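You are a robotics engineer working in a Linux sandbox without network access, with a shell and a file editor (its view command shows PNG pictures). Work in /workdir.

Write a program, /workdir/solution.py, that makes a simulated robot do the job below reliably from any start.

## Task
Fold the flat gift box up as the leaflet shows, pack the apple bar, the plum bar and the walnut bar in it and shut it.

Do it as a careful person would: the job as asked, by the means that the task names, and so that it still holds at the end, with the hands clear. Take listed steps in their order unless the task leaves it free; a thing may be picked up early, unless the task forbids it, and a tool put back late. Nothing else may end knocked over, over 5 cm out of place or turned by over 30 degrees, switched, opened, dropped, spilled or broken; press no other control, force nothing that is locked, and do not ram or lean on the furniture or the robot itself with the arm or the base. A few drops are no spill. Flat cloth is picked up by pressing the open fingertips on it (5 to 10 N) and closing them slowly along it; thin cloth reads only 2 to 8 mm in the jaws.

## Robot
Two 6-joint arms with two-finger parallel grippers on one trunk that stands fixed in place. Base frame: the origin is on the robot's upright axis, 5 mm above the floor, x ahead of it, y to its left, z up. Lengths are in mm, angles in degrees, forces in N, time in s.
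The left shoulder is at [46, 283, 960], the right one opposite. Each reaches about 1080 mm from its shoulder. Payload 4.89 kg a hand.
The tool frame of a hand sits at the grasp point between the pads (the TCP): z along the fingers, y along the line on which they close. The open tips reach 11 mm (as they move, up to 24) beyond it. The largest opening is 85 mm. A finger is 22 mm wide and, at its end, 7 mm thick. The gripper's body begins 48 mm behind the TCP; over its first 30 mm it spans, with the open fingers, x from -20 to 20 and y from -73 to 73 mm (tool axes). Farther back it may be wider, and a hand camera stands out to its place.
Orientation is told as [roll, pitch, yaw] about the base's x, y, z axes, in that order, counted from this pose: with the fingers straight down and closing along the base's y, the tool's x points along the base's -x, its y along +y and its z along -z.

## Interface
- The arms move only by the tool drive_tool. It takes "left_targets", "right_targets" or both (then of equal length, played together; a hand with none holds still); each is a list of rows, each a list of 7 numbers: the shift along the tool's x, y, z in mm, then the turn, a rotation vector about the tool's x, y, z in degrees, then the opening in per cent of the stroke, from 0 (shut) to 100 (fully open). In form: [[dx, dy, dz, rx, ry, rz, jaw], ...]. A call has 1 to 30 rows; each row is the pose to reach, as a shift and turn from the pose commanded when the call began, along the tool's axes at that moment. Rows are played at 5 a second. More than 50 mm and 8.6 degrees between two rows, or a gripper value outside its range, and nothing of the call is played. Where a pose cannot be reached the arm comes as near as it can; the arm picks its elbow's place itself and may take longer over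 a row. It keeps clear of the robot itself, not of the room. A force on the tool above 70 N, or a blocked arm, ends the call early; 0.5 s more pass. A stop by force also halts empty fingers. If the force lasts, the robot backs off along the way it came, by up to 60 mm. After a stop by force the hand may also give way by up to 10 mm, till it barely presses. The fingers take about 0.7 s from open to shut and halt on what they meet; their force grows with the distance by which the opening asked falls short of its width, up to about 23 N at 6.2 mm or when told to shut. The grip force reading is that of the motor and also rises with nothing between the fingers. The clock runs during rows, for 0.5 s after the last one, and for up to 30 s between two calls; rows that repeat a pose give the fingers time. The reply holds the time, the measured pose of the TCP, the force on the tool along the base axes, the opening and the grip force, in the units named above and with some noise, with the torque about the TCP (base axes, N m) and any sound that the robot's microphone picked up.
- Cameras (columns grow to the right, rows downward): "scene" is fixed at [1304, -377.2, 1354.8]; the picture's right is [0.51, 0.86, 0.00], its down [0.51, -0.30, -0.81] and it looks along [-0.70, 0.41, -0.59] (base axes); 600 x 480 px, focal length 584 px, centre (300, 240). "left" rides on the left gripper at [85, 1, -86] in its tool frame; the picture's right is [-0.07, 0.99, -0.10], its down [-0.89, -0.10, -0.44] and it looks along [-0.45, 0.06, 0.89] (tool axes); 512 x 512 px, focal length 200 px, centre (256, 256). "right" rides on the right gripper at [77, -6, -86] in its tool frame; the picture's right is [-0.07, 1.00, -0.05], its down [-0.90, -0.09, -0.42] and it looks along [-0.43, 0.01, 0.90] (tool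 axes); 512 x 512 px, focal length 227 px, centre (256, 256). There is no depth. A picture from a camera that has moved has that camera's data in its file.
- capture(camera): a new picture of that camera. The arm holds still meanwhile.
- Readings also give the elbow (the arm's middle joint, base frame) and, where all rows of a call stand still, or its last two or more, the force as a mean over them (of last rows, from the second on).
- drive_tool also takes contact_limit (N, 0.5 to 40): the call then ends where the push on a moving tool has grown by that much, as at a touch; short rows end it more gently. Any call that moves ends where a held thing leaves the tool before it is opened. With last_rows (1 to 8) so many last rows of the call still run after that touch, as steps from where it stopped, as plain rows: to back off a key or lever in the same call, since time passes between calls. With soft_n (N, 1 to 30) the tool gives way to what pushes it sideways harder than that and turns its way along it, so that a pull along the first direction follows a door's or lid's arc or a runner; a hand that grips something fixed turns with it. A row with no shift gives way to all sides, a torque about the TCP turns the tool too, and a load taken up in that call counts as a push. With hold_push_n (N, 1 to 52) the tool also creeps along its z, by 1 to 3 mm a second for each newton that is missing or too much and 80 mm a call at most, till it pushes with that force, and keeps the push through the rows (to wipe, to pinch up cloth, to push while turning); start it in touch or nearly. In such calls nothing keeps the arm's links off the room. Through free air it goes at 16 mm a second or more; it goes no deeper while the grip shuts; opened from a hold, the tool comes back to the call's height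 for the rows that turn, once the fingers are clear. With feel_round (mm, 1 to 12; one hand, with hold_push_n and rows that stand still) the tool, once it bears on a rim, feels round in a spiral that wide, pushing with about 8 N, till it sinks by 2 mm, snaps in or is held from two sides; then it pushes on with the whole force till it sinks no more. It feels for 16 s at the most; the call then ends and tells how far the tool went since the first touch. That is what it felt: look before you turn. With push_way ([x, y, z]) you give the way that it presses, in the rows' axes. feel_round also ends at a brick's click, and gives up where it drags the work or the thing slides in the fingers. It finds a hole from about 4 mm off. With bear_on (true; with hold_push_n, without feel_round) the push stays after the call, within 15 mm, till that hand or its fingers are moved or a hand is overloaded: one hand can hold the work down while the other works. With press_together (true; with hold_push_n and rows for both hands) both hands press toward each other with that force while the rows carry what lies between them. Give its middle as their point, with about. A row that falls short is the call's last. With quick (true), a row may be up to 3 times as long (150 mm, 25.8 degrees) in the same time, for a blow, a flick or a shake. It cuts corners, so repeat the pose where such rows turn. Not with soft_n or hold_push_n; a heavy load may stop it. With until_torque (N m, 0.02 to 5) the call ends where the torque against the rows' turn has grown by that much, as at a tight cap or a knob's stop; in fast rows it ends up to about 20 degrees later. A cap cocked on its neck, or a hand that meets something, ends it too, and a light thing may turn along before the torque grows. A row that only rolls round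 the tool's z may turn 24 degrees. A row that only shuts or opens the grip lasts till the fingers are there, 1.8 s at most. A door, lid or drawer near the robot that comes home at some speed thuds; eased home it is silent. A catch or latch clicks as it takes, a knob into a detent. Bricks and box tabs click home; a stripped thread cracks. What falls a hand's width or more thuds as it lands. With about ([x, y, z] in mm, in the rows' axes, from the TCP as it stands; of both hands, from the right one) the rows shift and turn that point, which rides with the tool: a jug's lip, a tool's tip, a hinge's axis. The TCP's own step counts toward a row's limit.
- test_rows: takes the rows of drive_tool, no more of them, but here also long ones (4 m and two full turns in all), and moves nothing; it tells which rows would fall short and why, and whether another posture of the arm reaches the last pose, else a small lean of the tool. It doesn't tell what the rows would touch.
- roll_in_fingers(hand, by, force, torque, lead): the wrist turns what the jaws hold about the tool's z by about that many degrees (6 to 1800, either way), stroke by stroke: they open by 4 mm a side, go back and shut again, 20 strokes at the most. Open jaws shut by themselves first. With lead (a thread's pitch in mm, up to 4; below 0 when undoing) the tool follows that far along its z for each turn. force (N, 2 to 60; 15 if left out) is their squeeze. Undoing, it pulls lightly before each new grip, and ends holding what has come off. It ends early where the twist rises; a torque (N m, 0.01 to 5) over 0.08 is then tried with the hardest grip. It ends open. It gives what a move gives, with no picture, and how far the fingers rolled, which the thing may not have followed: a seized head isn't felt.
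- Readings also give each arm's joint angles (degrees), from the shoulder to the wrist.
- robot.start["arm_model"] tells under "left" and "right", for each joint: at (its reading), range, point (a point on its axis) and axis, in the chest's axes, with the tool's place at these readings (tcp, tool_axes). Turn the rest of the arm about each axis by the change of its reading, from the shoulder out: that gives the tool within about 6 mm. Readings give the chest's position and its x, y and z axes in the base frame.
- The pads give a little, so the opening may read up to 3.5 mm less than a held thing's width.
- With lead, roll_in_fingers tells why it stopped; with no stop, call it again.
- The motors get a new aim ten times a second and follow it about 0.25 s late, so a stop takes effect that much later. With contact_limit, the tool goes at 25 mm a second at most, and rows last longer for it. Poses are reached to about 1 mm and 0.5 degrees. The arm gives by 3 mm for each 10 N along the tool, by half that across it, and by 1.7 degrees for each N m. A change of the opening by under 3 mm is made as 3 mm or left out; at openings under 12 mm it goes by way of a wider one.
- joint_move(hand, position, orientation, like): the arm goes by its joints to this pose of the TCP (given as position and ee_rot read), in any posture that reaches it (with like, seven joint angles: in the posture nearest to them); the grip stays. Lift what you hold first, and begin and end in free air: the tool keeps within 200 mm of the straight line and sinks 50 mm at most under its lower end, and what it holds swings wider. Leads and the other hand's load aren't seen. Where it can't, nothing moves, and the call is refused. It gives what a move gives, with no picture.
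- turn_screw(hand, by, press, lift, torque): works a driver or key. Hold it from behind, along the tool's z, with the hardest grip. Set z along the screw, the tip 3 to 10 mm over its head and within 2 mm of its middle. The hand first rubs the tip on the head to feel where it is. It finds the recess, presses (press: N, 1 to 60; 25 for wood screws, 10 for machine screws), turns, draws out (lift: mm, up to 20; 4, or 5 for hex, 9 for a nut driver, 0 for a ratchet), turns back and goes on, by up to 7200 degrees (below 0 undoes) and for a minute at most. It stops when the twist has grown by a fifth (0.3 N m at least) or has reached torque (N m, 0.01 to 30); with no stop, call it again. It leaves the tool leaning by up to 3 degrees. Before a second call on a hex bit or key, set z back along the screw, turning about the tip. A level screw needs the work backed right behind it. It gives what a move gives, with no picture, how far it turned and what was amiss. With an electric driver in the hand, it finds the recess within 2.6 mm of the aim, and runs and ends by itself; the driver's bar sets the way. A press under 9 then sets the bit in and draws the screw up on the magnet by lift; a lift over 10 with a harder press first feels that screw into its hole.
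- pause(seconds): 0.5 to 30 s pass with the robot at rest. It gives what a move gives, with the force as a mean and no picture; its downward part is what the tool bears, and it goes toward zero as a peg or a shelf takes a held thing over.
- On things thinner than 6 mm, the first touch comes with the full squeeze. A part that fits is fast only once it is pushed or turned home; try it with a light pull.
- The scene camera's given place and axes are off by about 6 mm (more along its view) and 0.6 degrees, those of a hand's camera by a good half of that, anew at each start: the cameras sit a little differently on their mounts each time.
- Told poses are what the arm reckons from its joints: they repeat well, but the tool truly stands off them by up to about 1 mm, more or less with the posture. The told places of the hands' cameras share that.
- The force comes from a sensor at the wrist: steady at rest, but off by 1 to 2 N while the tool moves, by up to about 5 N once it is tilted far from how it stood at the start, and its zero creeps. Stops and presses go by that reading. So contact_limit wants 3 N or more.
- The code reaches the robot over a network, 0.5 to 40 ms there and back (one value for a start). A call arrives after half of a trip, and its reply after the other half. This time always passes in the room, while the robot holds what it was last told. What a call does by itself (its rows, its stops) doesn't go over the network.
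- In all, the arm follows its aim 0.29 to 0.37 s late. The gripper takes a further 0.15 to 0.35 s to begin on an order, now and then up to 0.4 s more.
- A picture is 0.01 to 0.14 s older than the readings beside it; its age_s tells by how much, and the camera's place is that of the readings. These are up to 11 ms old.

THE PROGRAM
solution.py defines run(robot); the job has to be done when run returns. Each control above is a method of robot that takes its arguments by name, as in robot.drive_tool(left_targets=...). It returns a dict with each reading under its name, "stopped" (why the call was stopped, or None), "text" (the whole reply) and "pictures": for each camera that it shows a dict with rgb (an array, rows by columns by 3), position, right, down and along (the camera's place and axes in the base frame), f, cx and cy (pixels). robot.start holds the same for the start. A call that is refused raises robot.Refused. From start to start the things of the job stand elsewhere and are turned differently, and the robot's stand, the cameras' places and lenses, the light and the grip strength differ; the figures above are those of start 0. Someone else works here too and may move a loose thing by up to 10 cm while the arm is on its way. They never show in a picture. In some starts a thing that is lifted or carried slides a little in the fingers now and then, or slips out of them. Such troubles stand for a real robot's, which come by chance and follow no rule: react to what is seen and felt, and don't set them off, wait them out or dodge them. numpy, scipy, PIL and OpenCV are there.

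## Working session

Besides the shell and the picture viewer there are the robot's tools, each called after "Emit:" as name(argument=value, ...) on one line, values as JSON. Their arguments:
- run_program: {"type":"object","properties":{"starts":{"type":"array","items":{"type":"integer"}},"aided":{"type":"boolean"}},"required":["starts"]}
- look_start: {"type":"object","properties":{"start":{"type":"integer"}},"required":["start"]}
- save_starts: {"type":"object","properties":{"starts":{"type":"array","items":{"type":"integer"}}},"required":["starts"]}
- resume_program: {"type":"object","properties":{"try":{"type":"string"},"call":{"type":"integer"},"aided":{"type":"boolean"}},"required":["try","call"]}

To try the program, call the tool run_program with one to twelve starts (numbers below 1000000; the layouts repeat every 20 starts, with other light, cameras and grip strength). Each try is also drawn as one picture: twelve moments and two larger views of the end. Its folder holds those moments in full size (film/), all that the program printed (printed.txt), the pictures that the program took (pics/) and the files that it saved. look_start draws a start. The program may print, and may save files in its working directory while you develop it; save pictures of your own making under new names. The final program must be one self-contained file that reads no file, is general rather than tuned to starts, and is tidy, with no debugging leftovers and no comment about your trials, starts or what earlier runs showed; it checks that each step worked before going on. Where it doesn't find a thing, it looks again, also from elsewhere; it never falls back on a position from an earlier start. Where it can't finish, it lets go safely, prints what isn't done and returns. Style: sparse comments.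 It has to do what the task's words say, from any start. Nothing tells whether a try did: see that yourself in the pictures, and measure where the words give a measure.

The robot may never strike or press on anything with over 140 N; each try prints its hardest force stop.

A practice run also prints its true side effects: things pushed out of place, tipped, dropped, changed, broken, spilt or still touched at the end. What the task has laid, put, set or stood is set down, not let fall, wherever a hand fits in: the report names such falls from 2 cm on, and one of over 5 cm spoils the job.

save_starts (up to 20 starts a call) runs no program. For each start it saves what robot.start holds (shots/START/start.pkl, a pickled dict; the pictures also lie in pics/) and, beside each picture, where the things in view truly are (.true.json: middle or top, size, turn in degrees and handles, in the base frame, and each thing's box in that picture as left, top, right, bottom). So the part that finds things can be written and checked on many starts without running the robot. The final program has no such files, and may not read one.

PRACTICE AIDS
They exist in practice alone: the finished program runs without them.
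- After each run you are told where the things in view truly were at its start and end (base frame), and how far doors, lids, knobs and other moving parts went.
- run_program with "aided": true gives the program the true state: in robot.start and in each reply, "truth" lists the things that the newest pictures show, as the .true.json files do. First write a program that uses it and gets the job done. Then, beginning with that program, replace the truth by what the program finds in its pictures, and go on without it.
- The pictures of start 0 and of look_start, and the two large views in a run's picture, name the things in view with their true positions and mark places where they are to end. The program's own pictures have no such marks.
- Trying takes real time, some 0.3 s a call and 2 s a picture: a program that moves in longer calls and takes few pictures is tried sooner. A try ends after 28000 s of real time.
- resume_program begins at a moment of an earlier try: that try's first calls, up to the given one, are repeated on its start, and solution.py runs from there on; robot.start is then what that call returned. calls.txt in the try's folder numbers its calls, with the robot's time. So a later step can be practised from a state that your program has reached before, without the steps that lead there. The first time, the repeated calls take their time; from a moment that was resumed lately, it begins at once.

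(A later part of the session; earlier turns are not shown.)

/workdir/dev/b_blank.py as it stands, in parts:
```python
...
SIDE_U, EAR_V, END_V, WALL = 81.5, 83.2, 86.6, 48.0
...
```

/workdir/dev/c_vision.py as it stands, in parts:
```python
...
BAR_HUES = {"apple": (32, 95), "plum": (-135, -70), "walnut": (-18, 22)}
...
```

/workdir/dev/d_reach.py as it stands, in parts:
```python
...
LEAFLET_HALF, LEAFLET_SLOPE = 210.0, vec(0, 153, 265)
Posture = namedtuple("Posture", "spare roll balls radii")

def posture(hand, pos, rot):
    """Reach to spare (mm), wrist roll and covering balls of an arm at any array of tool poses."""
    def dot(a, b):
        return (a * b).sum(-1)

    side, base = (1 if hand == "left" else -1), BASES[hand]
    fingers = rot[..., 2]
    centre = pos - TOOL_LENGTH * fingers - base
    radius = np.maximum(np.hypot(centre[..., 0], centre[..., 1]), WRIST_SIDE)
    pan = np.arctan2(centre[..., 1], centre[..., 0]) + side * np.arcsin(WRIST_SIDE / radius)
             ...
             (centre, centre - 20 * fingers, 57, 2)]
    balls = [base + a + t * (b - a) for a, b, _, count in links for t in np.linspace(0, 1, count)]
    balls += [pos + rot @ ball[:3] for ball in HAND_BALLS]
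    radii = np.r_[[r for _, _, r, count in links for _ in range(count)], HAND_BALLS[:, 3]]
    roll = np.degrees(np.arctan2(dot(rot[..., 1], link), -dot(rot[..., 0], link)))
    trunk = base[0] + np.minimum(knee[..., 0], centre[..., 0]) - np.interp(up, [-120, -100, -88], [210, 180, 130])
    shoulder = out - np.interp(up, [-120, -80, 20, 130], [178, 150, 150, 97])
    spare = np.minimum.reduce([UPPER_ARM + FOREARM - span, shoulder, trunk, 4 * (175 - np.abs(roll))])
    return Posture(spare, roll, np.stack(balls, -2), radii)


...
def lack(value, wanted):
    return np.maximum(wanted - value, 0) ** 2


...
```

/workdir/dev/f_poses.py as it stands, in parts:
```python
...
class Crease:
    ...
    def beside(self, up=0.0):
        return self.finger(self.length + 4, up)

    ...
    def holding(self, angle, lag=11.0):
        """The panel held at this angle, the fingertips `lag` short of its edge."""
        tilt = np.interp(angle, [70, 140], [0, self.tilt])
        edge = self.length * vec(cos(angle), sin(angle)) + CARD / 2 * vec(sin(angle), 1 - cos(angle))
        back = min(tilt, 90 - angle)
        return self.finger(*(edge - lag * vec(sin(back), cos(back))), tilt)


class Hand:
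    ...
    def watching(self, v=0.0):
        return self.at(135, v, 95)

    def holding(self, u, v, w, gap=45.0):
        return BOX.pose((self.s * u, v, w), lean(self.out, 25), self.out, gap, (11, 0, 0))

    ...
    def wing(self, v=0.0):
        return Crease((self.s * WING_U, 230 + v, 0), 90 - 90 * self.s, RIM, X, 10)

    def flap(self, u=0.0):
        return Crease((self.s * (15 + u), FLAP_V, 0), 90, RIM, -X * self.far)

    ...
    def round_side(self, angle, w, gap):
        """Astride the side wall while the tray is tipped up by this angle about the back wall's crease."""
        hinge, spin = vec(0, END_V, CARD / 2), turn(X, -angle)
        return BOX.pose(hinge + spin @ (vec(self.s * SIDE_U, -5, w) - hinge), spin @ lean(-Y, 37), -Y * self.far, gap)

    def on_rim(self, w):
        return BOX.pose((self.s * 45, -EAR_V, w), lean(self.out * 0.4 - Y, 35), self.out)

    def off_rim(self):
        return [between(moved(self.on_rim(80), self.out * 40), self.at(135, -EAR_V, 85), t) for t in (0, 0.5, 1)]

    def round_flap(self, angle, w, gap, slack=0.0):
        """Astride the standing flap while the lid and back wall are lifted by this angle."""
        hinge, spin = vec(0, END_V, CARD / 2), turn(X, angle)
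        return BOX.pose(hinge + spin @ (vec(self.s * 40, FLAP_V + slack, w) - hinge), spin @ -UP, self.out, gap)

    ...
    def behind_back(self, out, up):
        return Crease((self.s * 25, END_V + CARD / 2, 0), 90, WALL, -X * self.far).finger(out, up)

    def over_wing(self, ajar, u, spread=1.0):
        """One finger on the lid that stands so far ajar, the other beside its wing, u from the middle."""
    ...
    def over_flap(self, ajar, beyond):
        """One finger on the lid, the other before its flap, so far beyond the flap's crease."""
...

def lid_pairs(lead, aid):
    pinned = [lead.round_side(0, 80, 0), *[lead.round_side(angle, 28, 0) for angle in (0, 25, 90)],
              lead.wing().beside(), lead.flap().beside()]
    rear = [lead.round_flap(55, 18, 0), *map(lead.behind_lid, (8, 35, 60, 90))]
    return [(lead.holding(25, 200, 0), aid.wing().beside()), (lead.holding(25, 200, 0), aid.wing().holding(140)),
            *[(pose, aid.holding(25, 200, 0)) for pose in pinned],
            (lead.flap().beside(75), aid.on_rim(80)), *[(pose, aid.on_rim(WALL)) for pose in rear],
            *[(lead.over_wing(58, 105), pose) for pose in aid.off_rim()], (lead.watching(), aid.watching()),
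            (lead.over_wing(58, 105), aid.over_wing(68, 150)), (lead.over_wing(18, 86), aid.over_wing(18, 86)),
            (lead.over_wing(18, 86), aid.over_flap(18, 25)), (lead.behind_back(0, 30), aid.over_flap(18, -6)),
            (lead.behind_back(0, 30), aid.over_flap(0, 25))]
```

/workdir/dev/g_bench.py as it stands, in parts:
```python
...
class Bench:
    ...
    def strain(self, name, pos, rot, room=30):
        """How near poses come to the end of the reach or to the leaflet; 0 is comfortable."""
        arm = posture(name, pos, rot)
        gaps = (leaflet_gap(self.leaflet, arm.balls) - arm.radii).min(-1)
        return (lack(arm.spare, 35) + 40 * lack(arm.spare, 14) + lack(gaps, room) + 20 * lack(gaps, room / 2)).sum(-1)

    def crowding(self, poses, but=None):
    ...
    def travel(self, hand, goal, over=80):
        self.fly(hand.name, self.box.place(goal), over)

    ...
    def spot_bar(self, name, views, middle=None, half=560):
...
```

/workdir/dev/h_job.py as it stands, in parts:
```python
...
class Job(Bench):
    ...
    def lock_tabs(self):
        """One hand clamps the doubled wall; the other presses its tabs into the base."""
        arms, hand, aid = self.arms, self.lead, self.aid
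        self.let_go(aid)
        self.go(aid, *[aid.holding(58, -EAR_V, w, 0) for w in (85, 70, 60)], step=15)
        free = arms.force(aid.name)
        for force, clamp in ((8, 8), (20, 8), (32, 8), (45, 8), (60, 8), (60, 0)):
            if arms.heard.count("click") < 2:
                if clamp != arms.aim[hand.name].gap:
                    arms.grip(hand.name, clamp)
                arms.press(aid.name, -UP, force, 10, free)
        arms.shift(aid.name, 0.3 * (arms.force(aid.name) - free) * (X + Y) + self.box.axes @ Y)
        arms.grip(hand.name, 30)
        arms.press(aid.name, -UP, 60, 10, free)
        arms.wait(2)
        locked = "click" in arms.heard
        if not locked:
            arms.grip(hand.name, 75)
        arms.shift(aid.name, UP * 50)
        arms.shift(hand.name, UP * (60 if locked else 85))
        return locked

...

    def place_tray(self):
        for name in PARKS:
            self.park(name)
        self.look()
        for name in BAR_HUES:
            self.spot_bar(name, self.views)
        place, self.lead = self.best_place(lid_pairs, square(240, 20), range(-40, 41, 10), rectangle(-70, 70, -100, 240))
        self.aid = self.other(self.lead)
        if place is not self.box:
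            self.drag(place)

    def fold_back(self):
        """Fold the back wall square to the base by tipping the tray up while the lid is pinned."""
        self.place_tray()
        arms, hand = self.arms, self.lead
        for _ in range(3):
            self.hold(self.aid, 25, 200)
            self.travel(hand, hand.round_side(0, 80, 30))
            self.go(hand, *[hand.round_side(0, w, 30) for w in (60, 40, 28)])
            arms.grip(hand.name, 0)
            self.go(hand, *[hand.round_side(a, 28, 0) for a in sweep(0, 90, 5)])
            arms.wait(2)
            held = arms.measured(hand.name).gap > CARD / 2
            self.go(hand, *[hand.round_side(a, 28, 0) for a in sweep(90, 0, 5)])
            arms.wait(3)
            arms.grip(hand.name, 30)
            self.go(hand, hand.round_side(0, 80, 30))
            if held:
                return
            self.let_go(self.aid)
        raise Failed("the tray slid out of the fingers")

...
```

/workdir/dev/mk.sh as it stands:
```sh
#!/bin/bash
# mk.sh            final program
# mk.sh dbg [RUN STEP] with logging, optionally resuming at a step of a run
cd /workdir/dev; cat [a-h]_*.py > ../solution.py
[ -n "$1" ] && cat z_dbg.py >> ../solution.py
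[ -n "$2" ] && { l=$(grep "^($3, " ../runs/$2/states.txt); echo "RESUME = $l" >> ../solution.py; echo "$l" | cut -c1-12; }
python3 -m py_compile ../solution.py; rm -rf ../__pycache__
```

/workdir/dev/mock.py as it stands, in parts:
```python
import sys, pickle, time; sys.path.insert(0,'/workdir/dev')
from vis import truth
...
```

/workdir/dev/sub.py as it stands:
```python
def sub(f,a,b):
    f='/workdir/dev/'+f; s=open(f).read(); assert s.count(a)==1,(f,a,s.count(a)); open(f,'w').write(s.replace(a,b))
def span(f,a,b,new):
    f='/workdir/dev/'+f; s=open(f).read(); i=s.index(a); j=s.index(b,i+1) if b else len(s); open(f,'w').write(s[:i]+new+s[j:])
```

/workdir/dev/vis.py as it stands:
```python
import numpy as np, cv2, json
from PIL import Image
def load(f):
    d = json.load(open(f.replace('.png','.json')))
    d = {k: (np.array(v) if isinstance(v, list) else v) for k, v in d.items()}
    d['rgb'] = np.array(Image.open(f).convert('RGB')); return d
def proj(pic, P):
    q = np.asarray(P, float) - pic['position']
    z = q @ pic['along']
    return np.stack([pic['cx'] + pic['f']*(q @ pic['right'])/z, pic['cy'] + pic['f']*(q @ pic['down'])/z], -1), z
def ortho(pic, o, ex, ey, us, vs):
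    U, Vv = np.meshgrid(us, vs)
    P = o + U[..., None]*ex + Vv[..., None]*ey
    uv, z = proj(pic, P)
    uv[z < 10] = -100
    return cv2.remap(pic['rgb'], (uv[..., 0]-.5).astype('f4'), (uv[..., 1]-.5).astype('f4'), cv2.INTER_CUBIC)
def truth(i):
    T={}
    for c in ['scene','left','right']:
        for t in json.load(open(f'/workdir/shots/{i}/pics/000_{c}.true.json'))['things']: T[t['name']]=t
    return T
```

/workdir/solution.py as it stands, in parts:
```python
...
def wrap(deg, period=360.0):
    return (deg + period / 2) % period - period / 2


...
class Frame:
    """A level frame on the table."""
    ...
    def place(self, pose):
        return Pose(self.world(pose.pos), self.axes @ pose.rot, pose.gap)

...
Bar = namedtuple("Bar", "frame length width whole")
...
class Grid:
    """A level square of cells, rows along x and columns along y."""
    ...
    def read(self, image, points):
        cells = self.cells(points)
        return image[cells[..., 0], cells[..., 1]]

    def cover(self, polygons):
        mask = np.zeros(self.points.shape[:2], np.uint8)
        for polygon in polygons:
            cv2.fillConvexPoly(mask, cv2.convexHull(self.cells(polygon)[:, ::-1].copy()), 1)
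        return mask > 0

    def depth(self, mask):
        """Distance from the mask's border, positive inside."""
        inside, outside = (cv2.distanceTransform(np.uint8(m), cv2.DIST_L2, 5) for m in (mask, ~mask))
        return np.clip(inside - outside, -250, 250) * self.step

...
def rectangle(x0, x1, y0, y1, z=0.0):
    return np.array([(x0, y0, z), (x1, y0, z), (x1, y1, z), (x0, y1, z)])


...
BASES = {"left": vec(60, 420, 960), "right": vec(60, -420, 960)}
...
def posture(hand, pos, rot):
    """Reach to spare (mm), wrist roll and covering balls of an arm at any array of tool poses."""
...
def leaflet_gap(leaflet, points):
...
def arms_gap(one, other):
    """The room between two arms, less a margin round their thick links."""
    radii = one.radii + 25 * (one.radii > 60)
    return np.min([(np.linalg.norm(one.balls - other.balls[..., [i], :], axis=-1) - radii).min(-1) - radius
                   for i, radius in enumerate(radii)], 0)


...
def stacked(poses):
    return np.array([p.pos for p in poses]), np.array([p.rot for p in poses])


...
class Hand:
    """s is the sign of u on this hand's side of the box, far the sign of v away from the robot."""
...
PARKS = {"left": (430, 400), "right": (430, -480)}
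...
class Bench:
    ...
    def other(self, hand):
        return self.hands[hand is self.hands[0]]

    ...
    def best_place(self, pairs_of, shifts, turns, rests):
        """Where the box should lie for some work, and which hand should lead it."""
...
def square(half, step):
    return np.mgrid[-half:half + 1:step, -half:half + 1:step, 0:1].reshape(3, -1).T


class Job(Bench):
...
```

```bash
cd /workdir/dev && cat mock.py && cat > /tmp/pl.py <<'X'
import sys,glob,ast; sys.path.insert(0,'/workdir'); sys.dont_write_bytecode=True
from solution import *
import solution as S
np.set_printoptions(suppress=True,precision=0,linewidth=200)
def load(d,step):
    s=[ast.literal_eval(l) for l in open(f'/workdir/runs/{d}/states.txt')]; d=s[step][2]
    j=Job.__new__(Job); j.box,j.leaflet,j.folds=Frame(*d['box']),Frame(*d['leaflet']),d['folds']
    j.bars={k:Bar(Frame(*b[0]),*b[1:]) for k,b in s[step+(step==4)][2]['bars'].items()}
    j.hands=[Hand(n,j.box) for n in PARKS]; j.table_corners=s[step+1][2]['corners']
    grid=Grid(j.box.origin,700,5); inside=grid.depth(grid.cover([np.array(j.table_corners)]))+20
    j.table=lambda p: grid.read(inside,p); j.map_table=lambda:None
    return j
def span(hand,pos,rot):
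    a=posture(hand,pos,rot); return np.linalg.norm(a.balls[...,28,:]-BASES[hand],axis=-1)
def show(d,step,full=False):
    j=load(d,step)
    f,args=(lid_pairs,(square(240,20),range(-40,41,10),rectangle(-70,70,-100,240))) if step==4 else (tray_pairs,(square(200,20),[0],rectangle(-100,100,-120,130)))
    pl,lead=j.best_place(f,*args); hs=lead,j.other(lead); out=f'{d} {step} {pl.origin[:2]} {wrap(pl.yaw):.0f} {lead.name[0]}'; arms=[]
    for h,ps in zip(hs,zip(*f(*hs))):
        pos,rot=stacked([pl.place(p) for p in ps]); a=posture(h.name,pos,rot); arms.append(a)
        g=(leaflet_gap(j.leaflet,a.balls)-a.radii).min(-1); sp=span(h.name,pos,rot); low=pos[:,2]<pl.origin[2]+26; up=low&(rot[:,2,2]<-.99)
        out+=f' | {h.name[0]} spare {a.spare.min():.0f}@{a.spare.argmin()} leaf {g.min():.0f}@{g.argmin()} touch {sp[up].min():.0f} hold {sp[low&~up].min():.0f}'
    print(out,f'| arms {arms_gap(*arms).min():.0f}')
if __name__=='__main__':
    for d in sys.argv[1:]:
        for st in (1,4): show(d,st)
X
OMP_NUM_THREADS=1 python3 /tmp/pl.py 059_start62 052_start42 059_start66 059_start65 052_start48 052_start51 052_start55 059_start53; nproc
```

```text
import sys, pickle, time; sys.path.insert(0,'/workdir/dev')
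from vis import truth
for f in ('a_core','b_blank','c_vision','d_reach','e_motion','f_poses','g_bench','h_job'): exec(compile(open(f'/workdir/dev/{f}.py').read(),f,'exec'))
cv2.setNumThreads(1)
def one(i):
    T=truth(i); b=T['flat gift box']; z=b['foot_top_z'][0]; L=T['leaflet']; Lf=Frame((*L['centre'][:2],z),L['yaw']).sub((0,-96,0))
    class R: start=pickle.load(open(f'/workdir/shots/{i}/start.pkl','rb')); Refused=KeyError
    j=Job(R); A=j.arms; W={}; tm=[0]; j.find_blank()
    bars={n:Bar(Frame((*T[n+' bar']['centre'][:2],z),T[n+' bar']['yaw']),*T[n+' bar']['size'][:2],True) for n in BAR_HUES}
    def play(chunk,options):
        fr=sys._getframe(1)
        while fr.f_code.co_filename not in('h_job','g_bench') or fr.f_code.co_name in('go','fly','travel','go_both'): fr=fr.f_back
        n=len(next(iter(chunk.values()))); tm[0]+=n*.2+.5
        P={h:posture(h,*stacked(chunk.get(h,[A.aim[h]]*n))) for h in A.aim}
        def note(k,v,lim):
            if v<lim: k=fr.f_code.co_name+':'+k; W[k]=min(W.get(k,1e9),round(float(v)))
        for h in chunk:
            note(h[0]+'R',P[h].spare.min(),14); note(h[0]+'roll',170-np.abs(P[h].roll).max(),0); note(h[0]+'L',(leaflet_gap(Lf,P[h].balls)-P[h].radii).min(),18); A.aim[h]=chunk[h][-1]
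            if len(sys.argv)>1 and P[h].spare.min()<0: print(i,fr.f_back.f_code.co_name,fr.f_lineno,h,'R row',P[h].spare.argmin(),n,j.box.local(chunk[h][P[h].spare.argmin()].pos).round())
            g=leaflet_gap(Lf,P[h].balls)-P[h].radii
            if len(sys.argv)>1 and g.min()<5: r,k=np.unravel_index(g.argmin(),g.shape); print(i,fr.f_code.co_name,fr.f_lineno,h,'row',r,n,'ball',k,g.min().round(),j.box.local(chunk[h][r].pos).round(),Lf.local(P[h].balls[r,k]).round())
        g=arms_gap(P['left'],P['right'])
        if len(sys.argv)>1 and g.min()<3: print(i,fr.f_code.co_name,fr.f_lineno,'A row',g.argmin(),n,g.min().round(),[(h,j.box.local(c[g.argmin()].pos).round()) for h,c in chunk.items()])
        note('A',arms_gap(P['left'],P['right']).min(),3)
        A.heard+='click click'; return True
    A.reply['stopped']=None; A.play=play; A.wait=lambda s:tm.__setitem__(0,tm[0]+s); A.force=lambda h:np.random.randn(3)*30; A.tip=lambda h:A.aim[h].pos+A.aim[h].rot[:,2]*24
    A.press=lambda h,w,f,*a:(tm.__setitem__(0,tm[0]+2),f)[1]; A.measured=lambda h:A.aim[h]._replace(gap=34)
    j.find_blank=lambda:None; j.map_table=lambda:None; j.look=lambda *a:[]; j.track=lambda *a,**k:0
    E=j.eyes; E.fit=lambda *a,**k:Frame((*b['centre'][:2],z),b['yaw']); E.agreement=lambda *a:1; j.shows=lambda *a:0
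    def spot(n,*a):
        j.bars[n]=bars[n]._replace(frame=j.box.sub((0,j.slot(len(j.packed))[1],0))) if sys._getframe(1).f_code.co_name=='pack' else bars[n]
        return j.bars[n]
    j.spot_bar=spot; G=[]; tk=j.take
    j.take=lambda g,*a:(G.append(f'{g.hand.name[0]}{g.tilt}/{g.point}'),tk(g,*a))[1]
    bp=j.best_place
    def best(*a):
        t0=time.process_time(); f,l=bp(*a); G.append('%.0fs'%(time.process_time()-t0)); G.append('(%.0f %.0f %.0f %s)'%(*(f.origin-j.box.origin)[:2],f.yaw-j.box.yaw,l.name[0]))
        if a[0] is lid_pairs:
            S=folded(j.folds); rim=rim_points(S,5); tray=rim[rim[:,2]>20]
            sw=np.vstack([Frame(j.box.origin+t*(f.origin-j.box.origin),j.box.yaw+t*(f.yaw-j.box.yaw)).world(rim) for t in np.linspace(0,1,9)])
            G.append('tray%.0f swept%.0f wing%.0f'%(min(bar_gap(b,f.world(tray)*(1,1,0)+UP*z).min() for b in bars.values()),min(bar_gap(b,sw).min() for b in bars.values()),
              min(max(min(bar_gap(b,finger_points(f.place(h.wing(v).beside()))).min() for b in bars.values()) for v in (-30,-15,0,15,30)) for h in j.hands)))
        return f,l
    j.best_place=best
    for _,s in j.steps(): s()
    j.stand_clear()
    pass
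    return f'{i} '+' '.join(G)+' '+' '.join(f'{k}={v}' for k,v in W.items())
from multiprocessing import Pool
with Pool(2) as p: print('\n'.join(p.map(one,list(map(int,sys.argv[1:])) or range(20))))
059_start62 1 [ 585. -249.] 85 r | r spare 51@14 leaf 206@10 touch 422 hold 423 | l spare 52@9 leaf 30@16 touch 654 hold 633 | arms 47
059_start62 4 [ 539. -189.] 76 l | l spare 20@7 leaf 9@19 touch 422 hold 446 | r spare 5@0 leaf 252@2 touch 200 hold 215 | arms 26
052_start42 1 [ 584. -269.] 85 r | r spare 54@14 leaf 220@10 touch 420 hold 420 | l spare 39@9 leaf 41@16 touch 669 hold 648 | arms 47
052_start42 4 [ 561. -200.] 86 l | l spare 29@2 leaf -1@19 touch 456 hold 478 | r spare 14@0 leaf 241@22 touch 207 hold 227 | arms -21
059_start66 1 [ 648. -113.] 68 r | r spare 38@14 leaf 227@10 touch 466 hold 478 | l spare 37@9 leaf 91@16 touch 659 hold 624 | arms 47
059_start66 4 [599. -96.] 77 l | l spare 37@2 leaf 107@19 touch 374 hold 415 | r spare 112@0 leaf 289@22 touch 289 hold 310 | arms 33
059_start65 1 [ 640. -279.] -80 r | r spare 15@14 leaf 334@10 touch 307 hold 507 | l spare 33@7 leaf 32@7 touch 690 hold 707 | arms 47
059_start65 4 [ 475. -210.] -105 r | r spare 27@3 leaf 275@21 touch 509 hold 480 | l spare 41@1 leaf 20@19 touch 778 hold 753 | arms 16
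052_start48 1 [ 502. -216.] -105 l | l spare 45@14 leaf 50@5 touch 539 hold 603 | r spare 61@8 leaf 305@0 touch 322 hold 326 | arms 47
052_start48 4 [ 502. -213.] -101 r | r spare 46@3 leaf 265@7 touch 549 hold 520 | l spare 34@1 leaf 36@2 touch 784 hold 760 | arms 15
052_start51 1 [ 546. -292.] -100 l | l spare 38@2 leaf 49@2 touch 640 hold 680 | r spare 89@9 leaf 334@0 touch 370 hold 371 | arms 16
052_start51 4 [ 493. -236.] -100 r | r spare 26@2 leaf 251@7 touch 541 hold 512 | l spare 28@1 leaf 14@19 touch 790 hold 767 | arms 11
052_start55 1 [516. -85.] -73 l | l spare 19@14 leaf 51@1 touch 459 hold 477 | r spare 164@9 leaf 320@10 touch 441 hold 442 | arms 29
052_start55 4 [ 529. -126.] -67 l | l spare 36@8 leaf 37@0 touch 617 hold 606 | r spare 52@9 leaf 284@2 touch 680 hold 650 | arms 16
059_start53 1 [ 523. -176.] -133 r | r spare 46@14 leaf 172@10 touch 302 hold 318 | l spare 51@7 leaf 55@8 touch 648 hold 648 | arms 47
059_start53 4 [ 512. -177.] -102 r | r spare 77@2 leaf 305@21 touch 557 hold 529 | l spare 44@1 leaf 61@19 touch 776 hold 750 | arms 16
2
```

```bash
cd /workdir/dev && cp -r /workdir/dev /tmp/dev_059 && python3 - <<'X'
import sys; sys.dont_write_bytecode=True
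from sub import *
sub('d_reach.py','"spare roll balls radii")','"spare span roll balls radii")')
sub('d_reach.py','"""Reach to spare (mm), wrist roll and','"""Reach to spare and in use (mm), wrist roll and')
sub('d_reach.py','Posture(spare, roll,','Posture(spare, span, roll,')
sub('g_bench.py',"""        return (lack(arm.spare, 35) + 40 * lack(arm.spare, 14) + lack(gaps, room) + 20 * lack(gaps, room / 2)).sum(-1)
""","""        # A tightly folded arm is not to bear on the table.
        bearing = pos[..., 2] < self.box.origin[2] + 25
        return (lack(arm.spare, 35) + 40 * lack(arm.spare, 14) + 2 * bearing * lack(arm.span, 290)
                + lack(gaps, room) + 20 * lack(gaps, room / 2)).sum(-1)
""")
span('f_poses.py','def lid_pairs(',None,'''def lid_pairs(lead, aid):
    pinned = [lead.round_side(0, 80, 0), *[lead.round_side(angle, 28, 0) for angle in (0, 25, 90)],
              lead.wing().beside(), lead.flap().beside()]
    return [*[(lead.holding(25, 200, 0), pose) for pose in (aid.wing().beside(), aid.wing().holding(140))],
            *[(pose, aid.holding(25, 200, 0)) for pose in pinned], (lead.watching(), aid.watching())]


def shutting_pairs(lead, aid):
    rear = [lead.round_flap(55, 18, 0), *map(lead.behind_lid, (8, 35, 60, 90))]
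    return [(lead.flap().beside(75), aid.on_rim(80)), *[(pose, aid.on_rim(WALL)) for pose in rear],
            *[(lead.over_wing(58, 105), pose) for pose in aid.off_rim()], (lead.watching(), aid.watching()),
            (lead.over_wing(58, 105), aid.over_wing(68, 150)), (lead.over_wing(18, 86), aid.over_wing(18, 86)),
            (lead.over_wing(18, 86), aid.over_flap(18, 25)), (lead.behind_back(0, 30), aid.over_flap(18, -6)),
            (lead.behind_back(0, 30), aid.over_flap(0, 25))]


''')
sub('h_job.py','def place_tray(self):','def place_tray(self, pairs_of):')
sub('h_job.py',"""        for name in BAR_HUES:
            self.spot_bar(name, self.views)
        place, self.lead = self.best_place(lid_pairs,""","""        for name in BAR_HUES.keys() - self.packed.keys():
            self.spot_bar(name, self.views)
        place, self.lead = self.best_place(pairs_of,""")
sub('h_job.py','self.place_tray()','self.place_tray(lid_pairs)')
sub('h_job.py',"""        arms, hand, aid = self.arms, self.lead, self.aid
        self.travel(aid, aid.on_rim(80))
        self.travel(hand, hand.round_flap(0, 75, 50, 5))
""","""        self.place_tray(shutting_pairs)
        arms, hand, aid = self.arms, self.lead, self.aid
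        self.travel(hand, hand.round_flap(0, 75, 50, 5))
        self.travel(aid, aid.on_rim(80))
""")
X
./mk.sh; time OMP_NUM_THREADS=1 python3 mock.py; echo OLD; cd /tmp/dev_059; sed -i 's#/workdir/dev/{f}#/tmp/dev_059/{f}#' mock.py;  OMP_NUM_THREADS=1 python3 mock.py
```

```text
0 0s (0 0 0 l) 2s (-60 -40 -10 r) tray92 swept60 wing128 r0/0 l0/0 r0/0 3s (0 0 0 r) 
1 0s (0 0 0 l) 3s (-120 -20 10 l) tray121 swept12 wing22 r0/0 l-12/0 r0/0 3s (0 0 0 l) 
2 0s (-40 -20 0 r) 0s (0 0 0 r) 2s (180 0 0 r) tray50 swept50 wing44 r0/0 r0/0 r0/0 4s (-200 20 -10 l) 
3 0s (0 0 0 l) 2s (0 0 30 r) tray60 swept14 wing66 l0/0 r0/0 l0/0 3s (0 0 0 r) 
4 0s (-40 0 0 l) 0s (0 0 0 l) 2s (-100 0 0 r) tray88 swept26 wing30 r0/0 r-24/-12 r0/0 2s (0 0 -20 r) 
5 0s (160 -20 0 r) 0s (20 20 0 r) 0s (0 0 0 r) 3s (-140 -40 0 r) tray124 swept12 wing34 r0/0 r0/0 r0/0 3s (0 0 -30 r) bend_ears:lL=0
6 0s (-20 20 0 r) 0s (0 0 0 r) 2s (0 0 0 r) tray112 swept88 wing71 r12/0 r0/0 r0/0 3s (0 0 0 l) 
7 0s (0 0 0 r) 2s (0 0 0 r) tray96 swept96 wing123 r0/0 l0/0 r0/0 3s (-40 -20 10 r) 
8 0s (200 0 0 l) 0s (0 0 0 l) 2s (-140 80 -10 r) tray15 swept15 wing43 r0/0 r0/0 r0/0 2s (100 -80 10 r) bend_ears:lR=10 bend_ears:lL=7
9 0s (0 0 0 l) 3s (-100 0 0 r) tray57 swept12 wing59 r0/0 r0/0 r12/12 2s (0 0 -10 r) 
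10 0s (0 0 0 r) 2s (-140 -60 -20 r) tray160 swept18 wing59 r-12/0 r0/0 r0/0 2s (0 0 10 l) 
11 0s (0 20 0 l) 0s (0 0 0 l) 2s (-40 -40 30 r) tray168 swept44 wing26 r0/0 r0/0 r-12/0 2s (0 40 -40 r) survey:lL=3
12 0s (-60 0 0 l) 0s (0 0 0 l) 2s (-40 -60 30 r) tray154 swept34 wing77 r0/0 r0/0 r0/0 2s (0 20 -30 r) 
13 0s (40 20 0 r) 0s (0 0 0 r) 2s (0 0 40 r) tray47 swept33 wing60 l0/0 r0/0 r0/0 3s (0 0 0 r) 
14 0s (0 0 0 l) 2s (-80 20 10 r) tray76 swept63 wing46 r0/0 r0/0 r0/0 2s (0 0 0 r) survey:lL=12
15 0s (160 -40 0 l) 0s (0 0 0 l) 2s (0 0 0 l) tray145 swept-16 wing47 r0/0 r0/0 r0/0 3s (0 0 10 l) survey:lL=0 pry:lR=13 attempt:lR=10 fold_up:lR=12 hold:lR=12
16 0s (0 0 0 l) 3s (-100 -20 -10 r) tray112 swept84 wing102 r0/0 r0/0 l12/0 2s (0 0 0 r) 
17 0s (0 0 0 l) 2s (-60 -20 0 r) tray117 swept111 wing131 r0/0 r12/0 r0/0 3s (0 0 0 r) 
18 0s (0 -20 0 l) 0s (0 0 0 l) 2s (0 0 10 r) tray79 swept41 wing19 r0/0 r0/0 r0/0 3s (0 0 0 r) survey:lL=-13
19 0s (0 0 0 r) 2s (-80 0 -20 r) tray61 swept61 wing192 r0/0 r0/0 l-24/12 2s (-40 -40 10 r) survey:lL=17
OLD
0 0s (0 0 0 l) 4s (-60 0 -20 r) tray43 swept43 wing131 r0/0 l0/0 r0/0 
1 0s (0 0 0 l) 6s (-120 -20 10 l) tray121 swept12 wing22 r0/0 l-12/0 r0/0 
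2 0s (-40 -20 0 r) 0s (0 0 0 r) 3s (-20 40 0 l) tray49 swept47 wing68 r0/0 r0/0 r0/0 tuck_wings:lL=9
3 0s (0 0 0 l) 4s (0 0 30 r) tray60 swept14 wing66 l0/0 r0/0 l0/0 
4 0s (-40 0 0 l) 0s (0 0 0 l) 5s (-120 40 -10 r) tray47 swept27 wing29 r0/0 r-24/-12 r0/0 
5 0s (160 -20 0 r) 0s (0 0 0 r) 6s (-140 60 -20 r) tray72 swept15 wing24 r0/0 r0/0 r0/0 bend_ears:lL=11
6 0s (-20 20 0 r) 0s (0 0 0 r) 4s (-40 20 10 l) tray116 swept88 wing123 r12/0 r0/0 r0/0 
7 0s (0 0 0 r) 4s (-40 -20 10 r) tray128 swept96 wing73 r0/0 l0/0 r0/0 
8 0s (200 0 0 l) 0s (0 0 0 l) 4s (-100 40 0 r) tray49 swept32 wing24 r0/0 r0/0 r0/0 bend_ears:lR=10 bend_ears:lL=7 attempt:lL=18 tuck_wings:lL=8
9 0s (0 0 0 l) 5s (-120 0 -10 r) tray58 swept13 wing70 r0/0 r0/0 r12/12 
10 0s (0 0 0 r) 4s (-140 20 -40 r) tray81 swept18 wing66 r-12/0 r0/0 r0/0 
11 0s (0 20 0 l) 0s (0 0 0 l) 4s (-60 60 0 r) tray108 swept51 wing67 r0/0 r0/0 r-12/0 survey:lL=3 tuck_wings:lL=13
12 0s (-60 0 0 l) 0s (0 0 0 l) 3s (-60 20 10 r) tray72 swept37 wing48 r0/0 r0/0 r0/0 
13 0s (0 0 0 r) 3s (0 0 30 r) tray87 swept65 wing77 r0/0 r0/0 r0/0 
14 0s (0 0 0 l) 4s (-100 40 0 r) tray61 swept61 wing64 r0/0 r0/0 r0/0 survey:lL=12
15 0s (160 -40 0 l) 0s (0 0 0 l) 5s (40 0 -30 r) tray107 swept-16 wing62 r0/0 r0/0 r0/0 survey:lL=0
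16 0s (0 0 0 l) 5s (-120 0 -10 r) tray95 swept83 wing80 r0/0 r0/0 l12/0 
17 0s (0 0 0 l) 5s (-80 0 0 r) tray93 swept93 wing104 r0/0 r12/0 r0/0 
18 0s (0 -20 0 l) 0s (0 0 0 l) 4s (-40 20 0 r) tray65 swept65 wing43 r0/0 r0/0 r0/0 survey:lL=-13
19 0s (0 0 0 r) 5s (-100 -40 20 l) tray100 swept74 wing78 r0/0 r0/0 l-24/12 survey:lL=17
real	2m44.046s
user	4m56.161s
sys	0m3.631s
```

```bash
cd /workdir/dev && sed -i 's/2 \* bearing \* lack(arm.span, 290)/3 * bearing * lack(arm.span, 250)/' g_bench.py && ./mk.sh; sed -i 's/if a\[0\] is lid_pairs:/if a[0] is lid_pairs and 0:/' mock.py; OMP_NUM_THREADS=1 python3 mock.py
python3 - <<'X'
s=open('/tmp/pl.py').read()
s=s.replace("return np.linalg.norm(a.balls[...,28,:]-BASES[hand],axis=-1)","return a.span")
s=s.replace("def show(d,step,full=False):\n    j=load(d,step)","def show(d,step,box=None):\n    j=load(d,step)\n    if box: j.box=box; j.bars={}")
s=s.replace("f,args=(lid_pairs,","f,args=(shutting_pairs if box else lid_pairs,").replace("sp[up].min()","sp[up].min(initial=999)").replace("sp[low&~up].min()","sp[low&~up].min(initial=999)")
s=s.replace(".min():.0f}')\nif",".min():.0f}'); return pl\nif").replace("for st in (1,4): show(d,st)","show(d,4,show(d,4))")
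open('/tmp/pl.py','w').write(s)
X
OMP_NUM_THREADS=1 python3 /tmp/pl.py 059_start62 052_start42 049_start22 059_start66 059_start65 052_start48 052_start51 052_start55
```

```text
0 0s (0 0 0 l) 2s (-60 -40 -10 r) r0/0 l0/0 r0/0 2s (0 0 0 r) 
1 0s (0 0 0 l) 3s (-120 -20 10 l) r0/0 l-12/0 r0/0 3s (0 0 0 l) 
2 0s (-40 -20 0 r) 0s (0 0 0 r) 2s (160 0 0 r) r0/0 r0/0 r0/0 3s (-180 20 -10 l) 
3 0s (0 0 0 l) 2s (0 0 30 r) l0/0 r0/0 l0/0 3s (0 0 0 r) 
4 0s (-40 0 0 l) 0s (0 0 0 l) 2s (-100 0 0 r) r0/0 r-24/-12 r0/0 2s (0 0 -20 r) 
5 0s (160 -20 0 r) 0s (0 0 0 r) 3s (-120 -20 0 r) r0/0 r0/0 r0/0 3s (0 0 -30 r) bend_ears:lL=11
6 0s (-20 20 0 r) 0s (0 0 0 r) 2s (0 0 0 r) r12/0 r0/0 r0/0 3s (0 0 0 l) 
7 0s (0 0 0 r) 2s (0 0 0 r) r0/0 l0/0 r0/0 2s (-40 -20 10 r) 
8 0s (200 0 0 l) 0s (0 0 0 l) 2s (-140 80 -10 r) r0/0 r0/0 r0/0 1s (100 -80 10 r) bend_ears:lR=10 bend_ears:lL=7
9 0s (0 0 0 l) 2s (-100 0 0 r) r0/0 r0/0 r12/12 2s (0 0 -10 r) 
10 0s (0 0 0 r) 2s (-140 -60 -20 r) r-12/0 r0/0 r0/0 2s (0 0 10 l) 
11 0s (0 20 0 l) 0s (0 0 0 l) 2s (-40 -40 30 r) r0/0 r0/0 r-12/0 2s (0 40 -40 r) survey:lL=3
12 0s (-60 0 0 l) 0s (0 0 0 l) 1s (-40 -60 30 r) r0/0 r0/0 r0/0 2s (0 20 -30 r) 
13 0s (0 0 0 r) 2s (0 0 30 r) r0/0 r0/0 r0/0 2s (0 0 0 r) 
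14 0s (0 0 0 l) 2s (-80 20 10 r) r0/0 r0/0 r0/0 2s (0 0 0 r) survey:lL=12
15 0s (160 -40 0 l) 0s (0 0 0 l) 2s (0 0 0 l) r0/0 r0/0 r0/0 3s (0 0 10 l) survey:lL=0 pry:lR=13 attempt:lR=10 fold_up:lR=12 hold:lR=12
16 0s (0 0 0 l) 2s (-100 -20 -10 r) r0/0 r0/0 l12/0 2s (0 0 0 r) 
17 0s (0 0 0 l) 2s (-60 -20 0 r) r0/0 r12/0 r0/0 2s (0 0 0 r) 
18 0s (0 -20 0 l) 0s (0 0 0 l) 2s (0 0 10 r) r0/0 r0/0 r0/0 3s (0 0 0 r) survey:lL=-13
19 0s (0 0 0 r) 2s (-80 0 -20 r) r0/0 r0/0 l-24/12 2s (-40 -40 10 r) survey:lL=17
059_start62 4 [ 739. -249.] 86 r | r spare 52@2 leaf 273@3 touch 252 hold 357 | l spare 42@8 leaf 39@2 touch 584 hold 610 | arms 33
059_start62 4 [ 579. -229.] 76 l | l spare 35@1 leaf 30@11 touch 999 hold 999 | r spare 185@0 leaf 283@14 touch 999 hold 999 | arms 20
052_start42 4 [ 741. -260.] 86 r | r spare 53@2 leaf 277@7 touch 251 hold 357 | l spare 32@8 leaf 41@2 touch 593 hold 619 | arms 33
052_start42 4 [ 561. -240.] 76 l | l spare 39@1 leaf 38@11 touch 999 hold 999 | r spare 205@0 leaf 294@14 touch 999 hold 999 | arms 15
049_start22 4 [ 700. -268.] 76 r | r spare 101@5 leaf 240@7 touch 251 hold 302 | l spare 38@8 leaf 32@2 touch 565 hold 592 | arms 33
049_start22 4 [ 580. -228.] 76 l | l spare 34@1 leaf 29@11 touch 999 hold 999 | r spare 185@0 leaf 282@14 touch 999 hold 999 | arms 20
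059_start66 4 [ 659. -116.] 67 r | r spare 124@7 leaf 320@3 touch 313 hold 336 | l spare 144@8 leaf 130@2 touch 431 hold 461 | arms 33
059_start66 4 [ 659. -116.] 67 l | l spare 47@1 leaf 98@11 touch 999 hold 999 | r spare 131@0 leaf 299@14 touch 999 hold 999 | arms 40
059_start65 4 [ 515. -270.] -85 r | r spare 39@3 leaf 231@7 touch 586 hold 555 | l spare 50@1 leaf 35@2 touch 753 hold 737 | arms 33
059_start65 4 [ 515. -270.] -115 r | r spare 94@11 leaf 342@13 touch 999 hold 999 | l spare 130@10 leaf 29@6 touch 999 hold 999 | arms 16
052_start48 4 [ 502. -213.] -101 r | r spare 46@3 leaf 265@7 touch 533 hold 503 | l spare 34@1 leaf 36@2 touch 773 hold 748 | arms 33
052_start48 4 [ 502. -213.] -101 r | r spare 121@0 leaf 267@13 touch 999 hold 999 | l spare 116@0 leaf 43@11 touch 999 hold 999 | arms 15
052_start51 4 [ 513. -336.] -70 r | r spare 60@3 leaf 177@7 touch 604 hold 576 | l spare 74@1 leaf 31@2 touch 725 hold 721 | arms 16
052_start51 4 [ 513. -296.] -110 r | r spare 105@11 leaf 330@13 touch 999 hold 999 | l spare 129@10 leaf 51@6 touch 999 hold 999 | arms 14
052_start55 4 [ 529. -126.] -67 l | l spare 44@7 leaf 37@0 touch 602 hold 591 | r spare 149@1 leaf 284@2 touch 667 hold 636 | arms 28
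052_start55 4 [ 529. -126.] -67 l | l spare 36@0 leaf 89@0 touch 999 hold 999 | r spare 52@1 leaf 390@13 touch 999 hold 999 | arms 16
```

```bash
cd /workdir/dev && OMP_NUM_THREADS=1 python3 mock.py 18 15 | cut -c1-150; ./mk.sh dbg
```

```text
18 survey 121 left row 0 19 ball 33 -13.0 [-415.  -74.  252.] [-122.  139.  244.]
15 survey 121 left row 0 19 ball 34 -0.0 [-340.  283.  244.] [ 38. 133. 273.]
18 0s (0 -20 0 l) 0s (0 0 0 l) 3s (0 0 10 r) r0/0 r0/0 r0/0 3s (0 0 0 r) survey:lL=-13
15 0s (160 -40 0 l) 0s (0 0 0 l) 3s (0 0 0 l) r0/0 r0/0 r0/0 4s (0 0 10 l) survey:lL=0 pry:lR=13 attempt:lR=10 fold_up:lR=12 hold:lR=12
```

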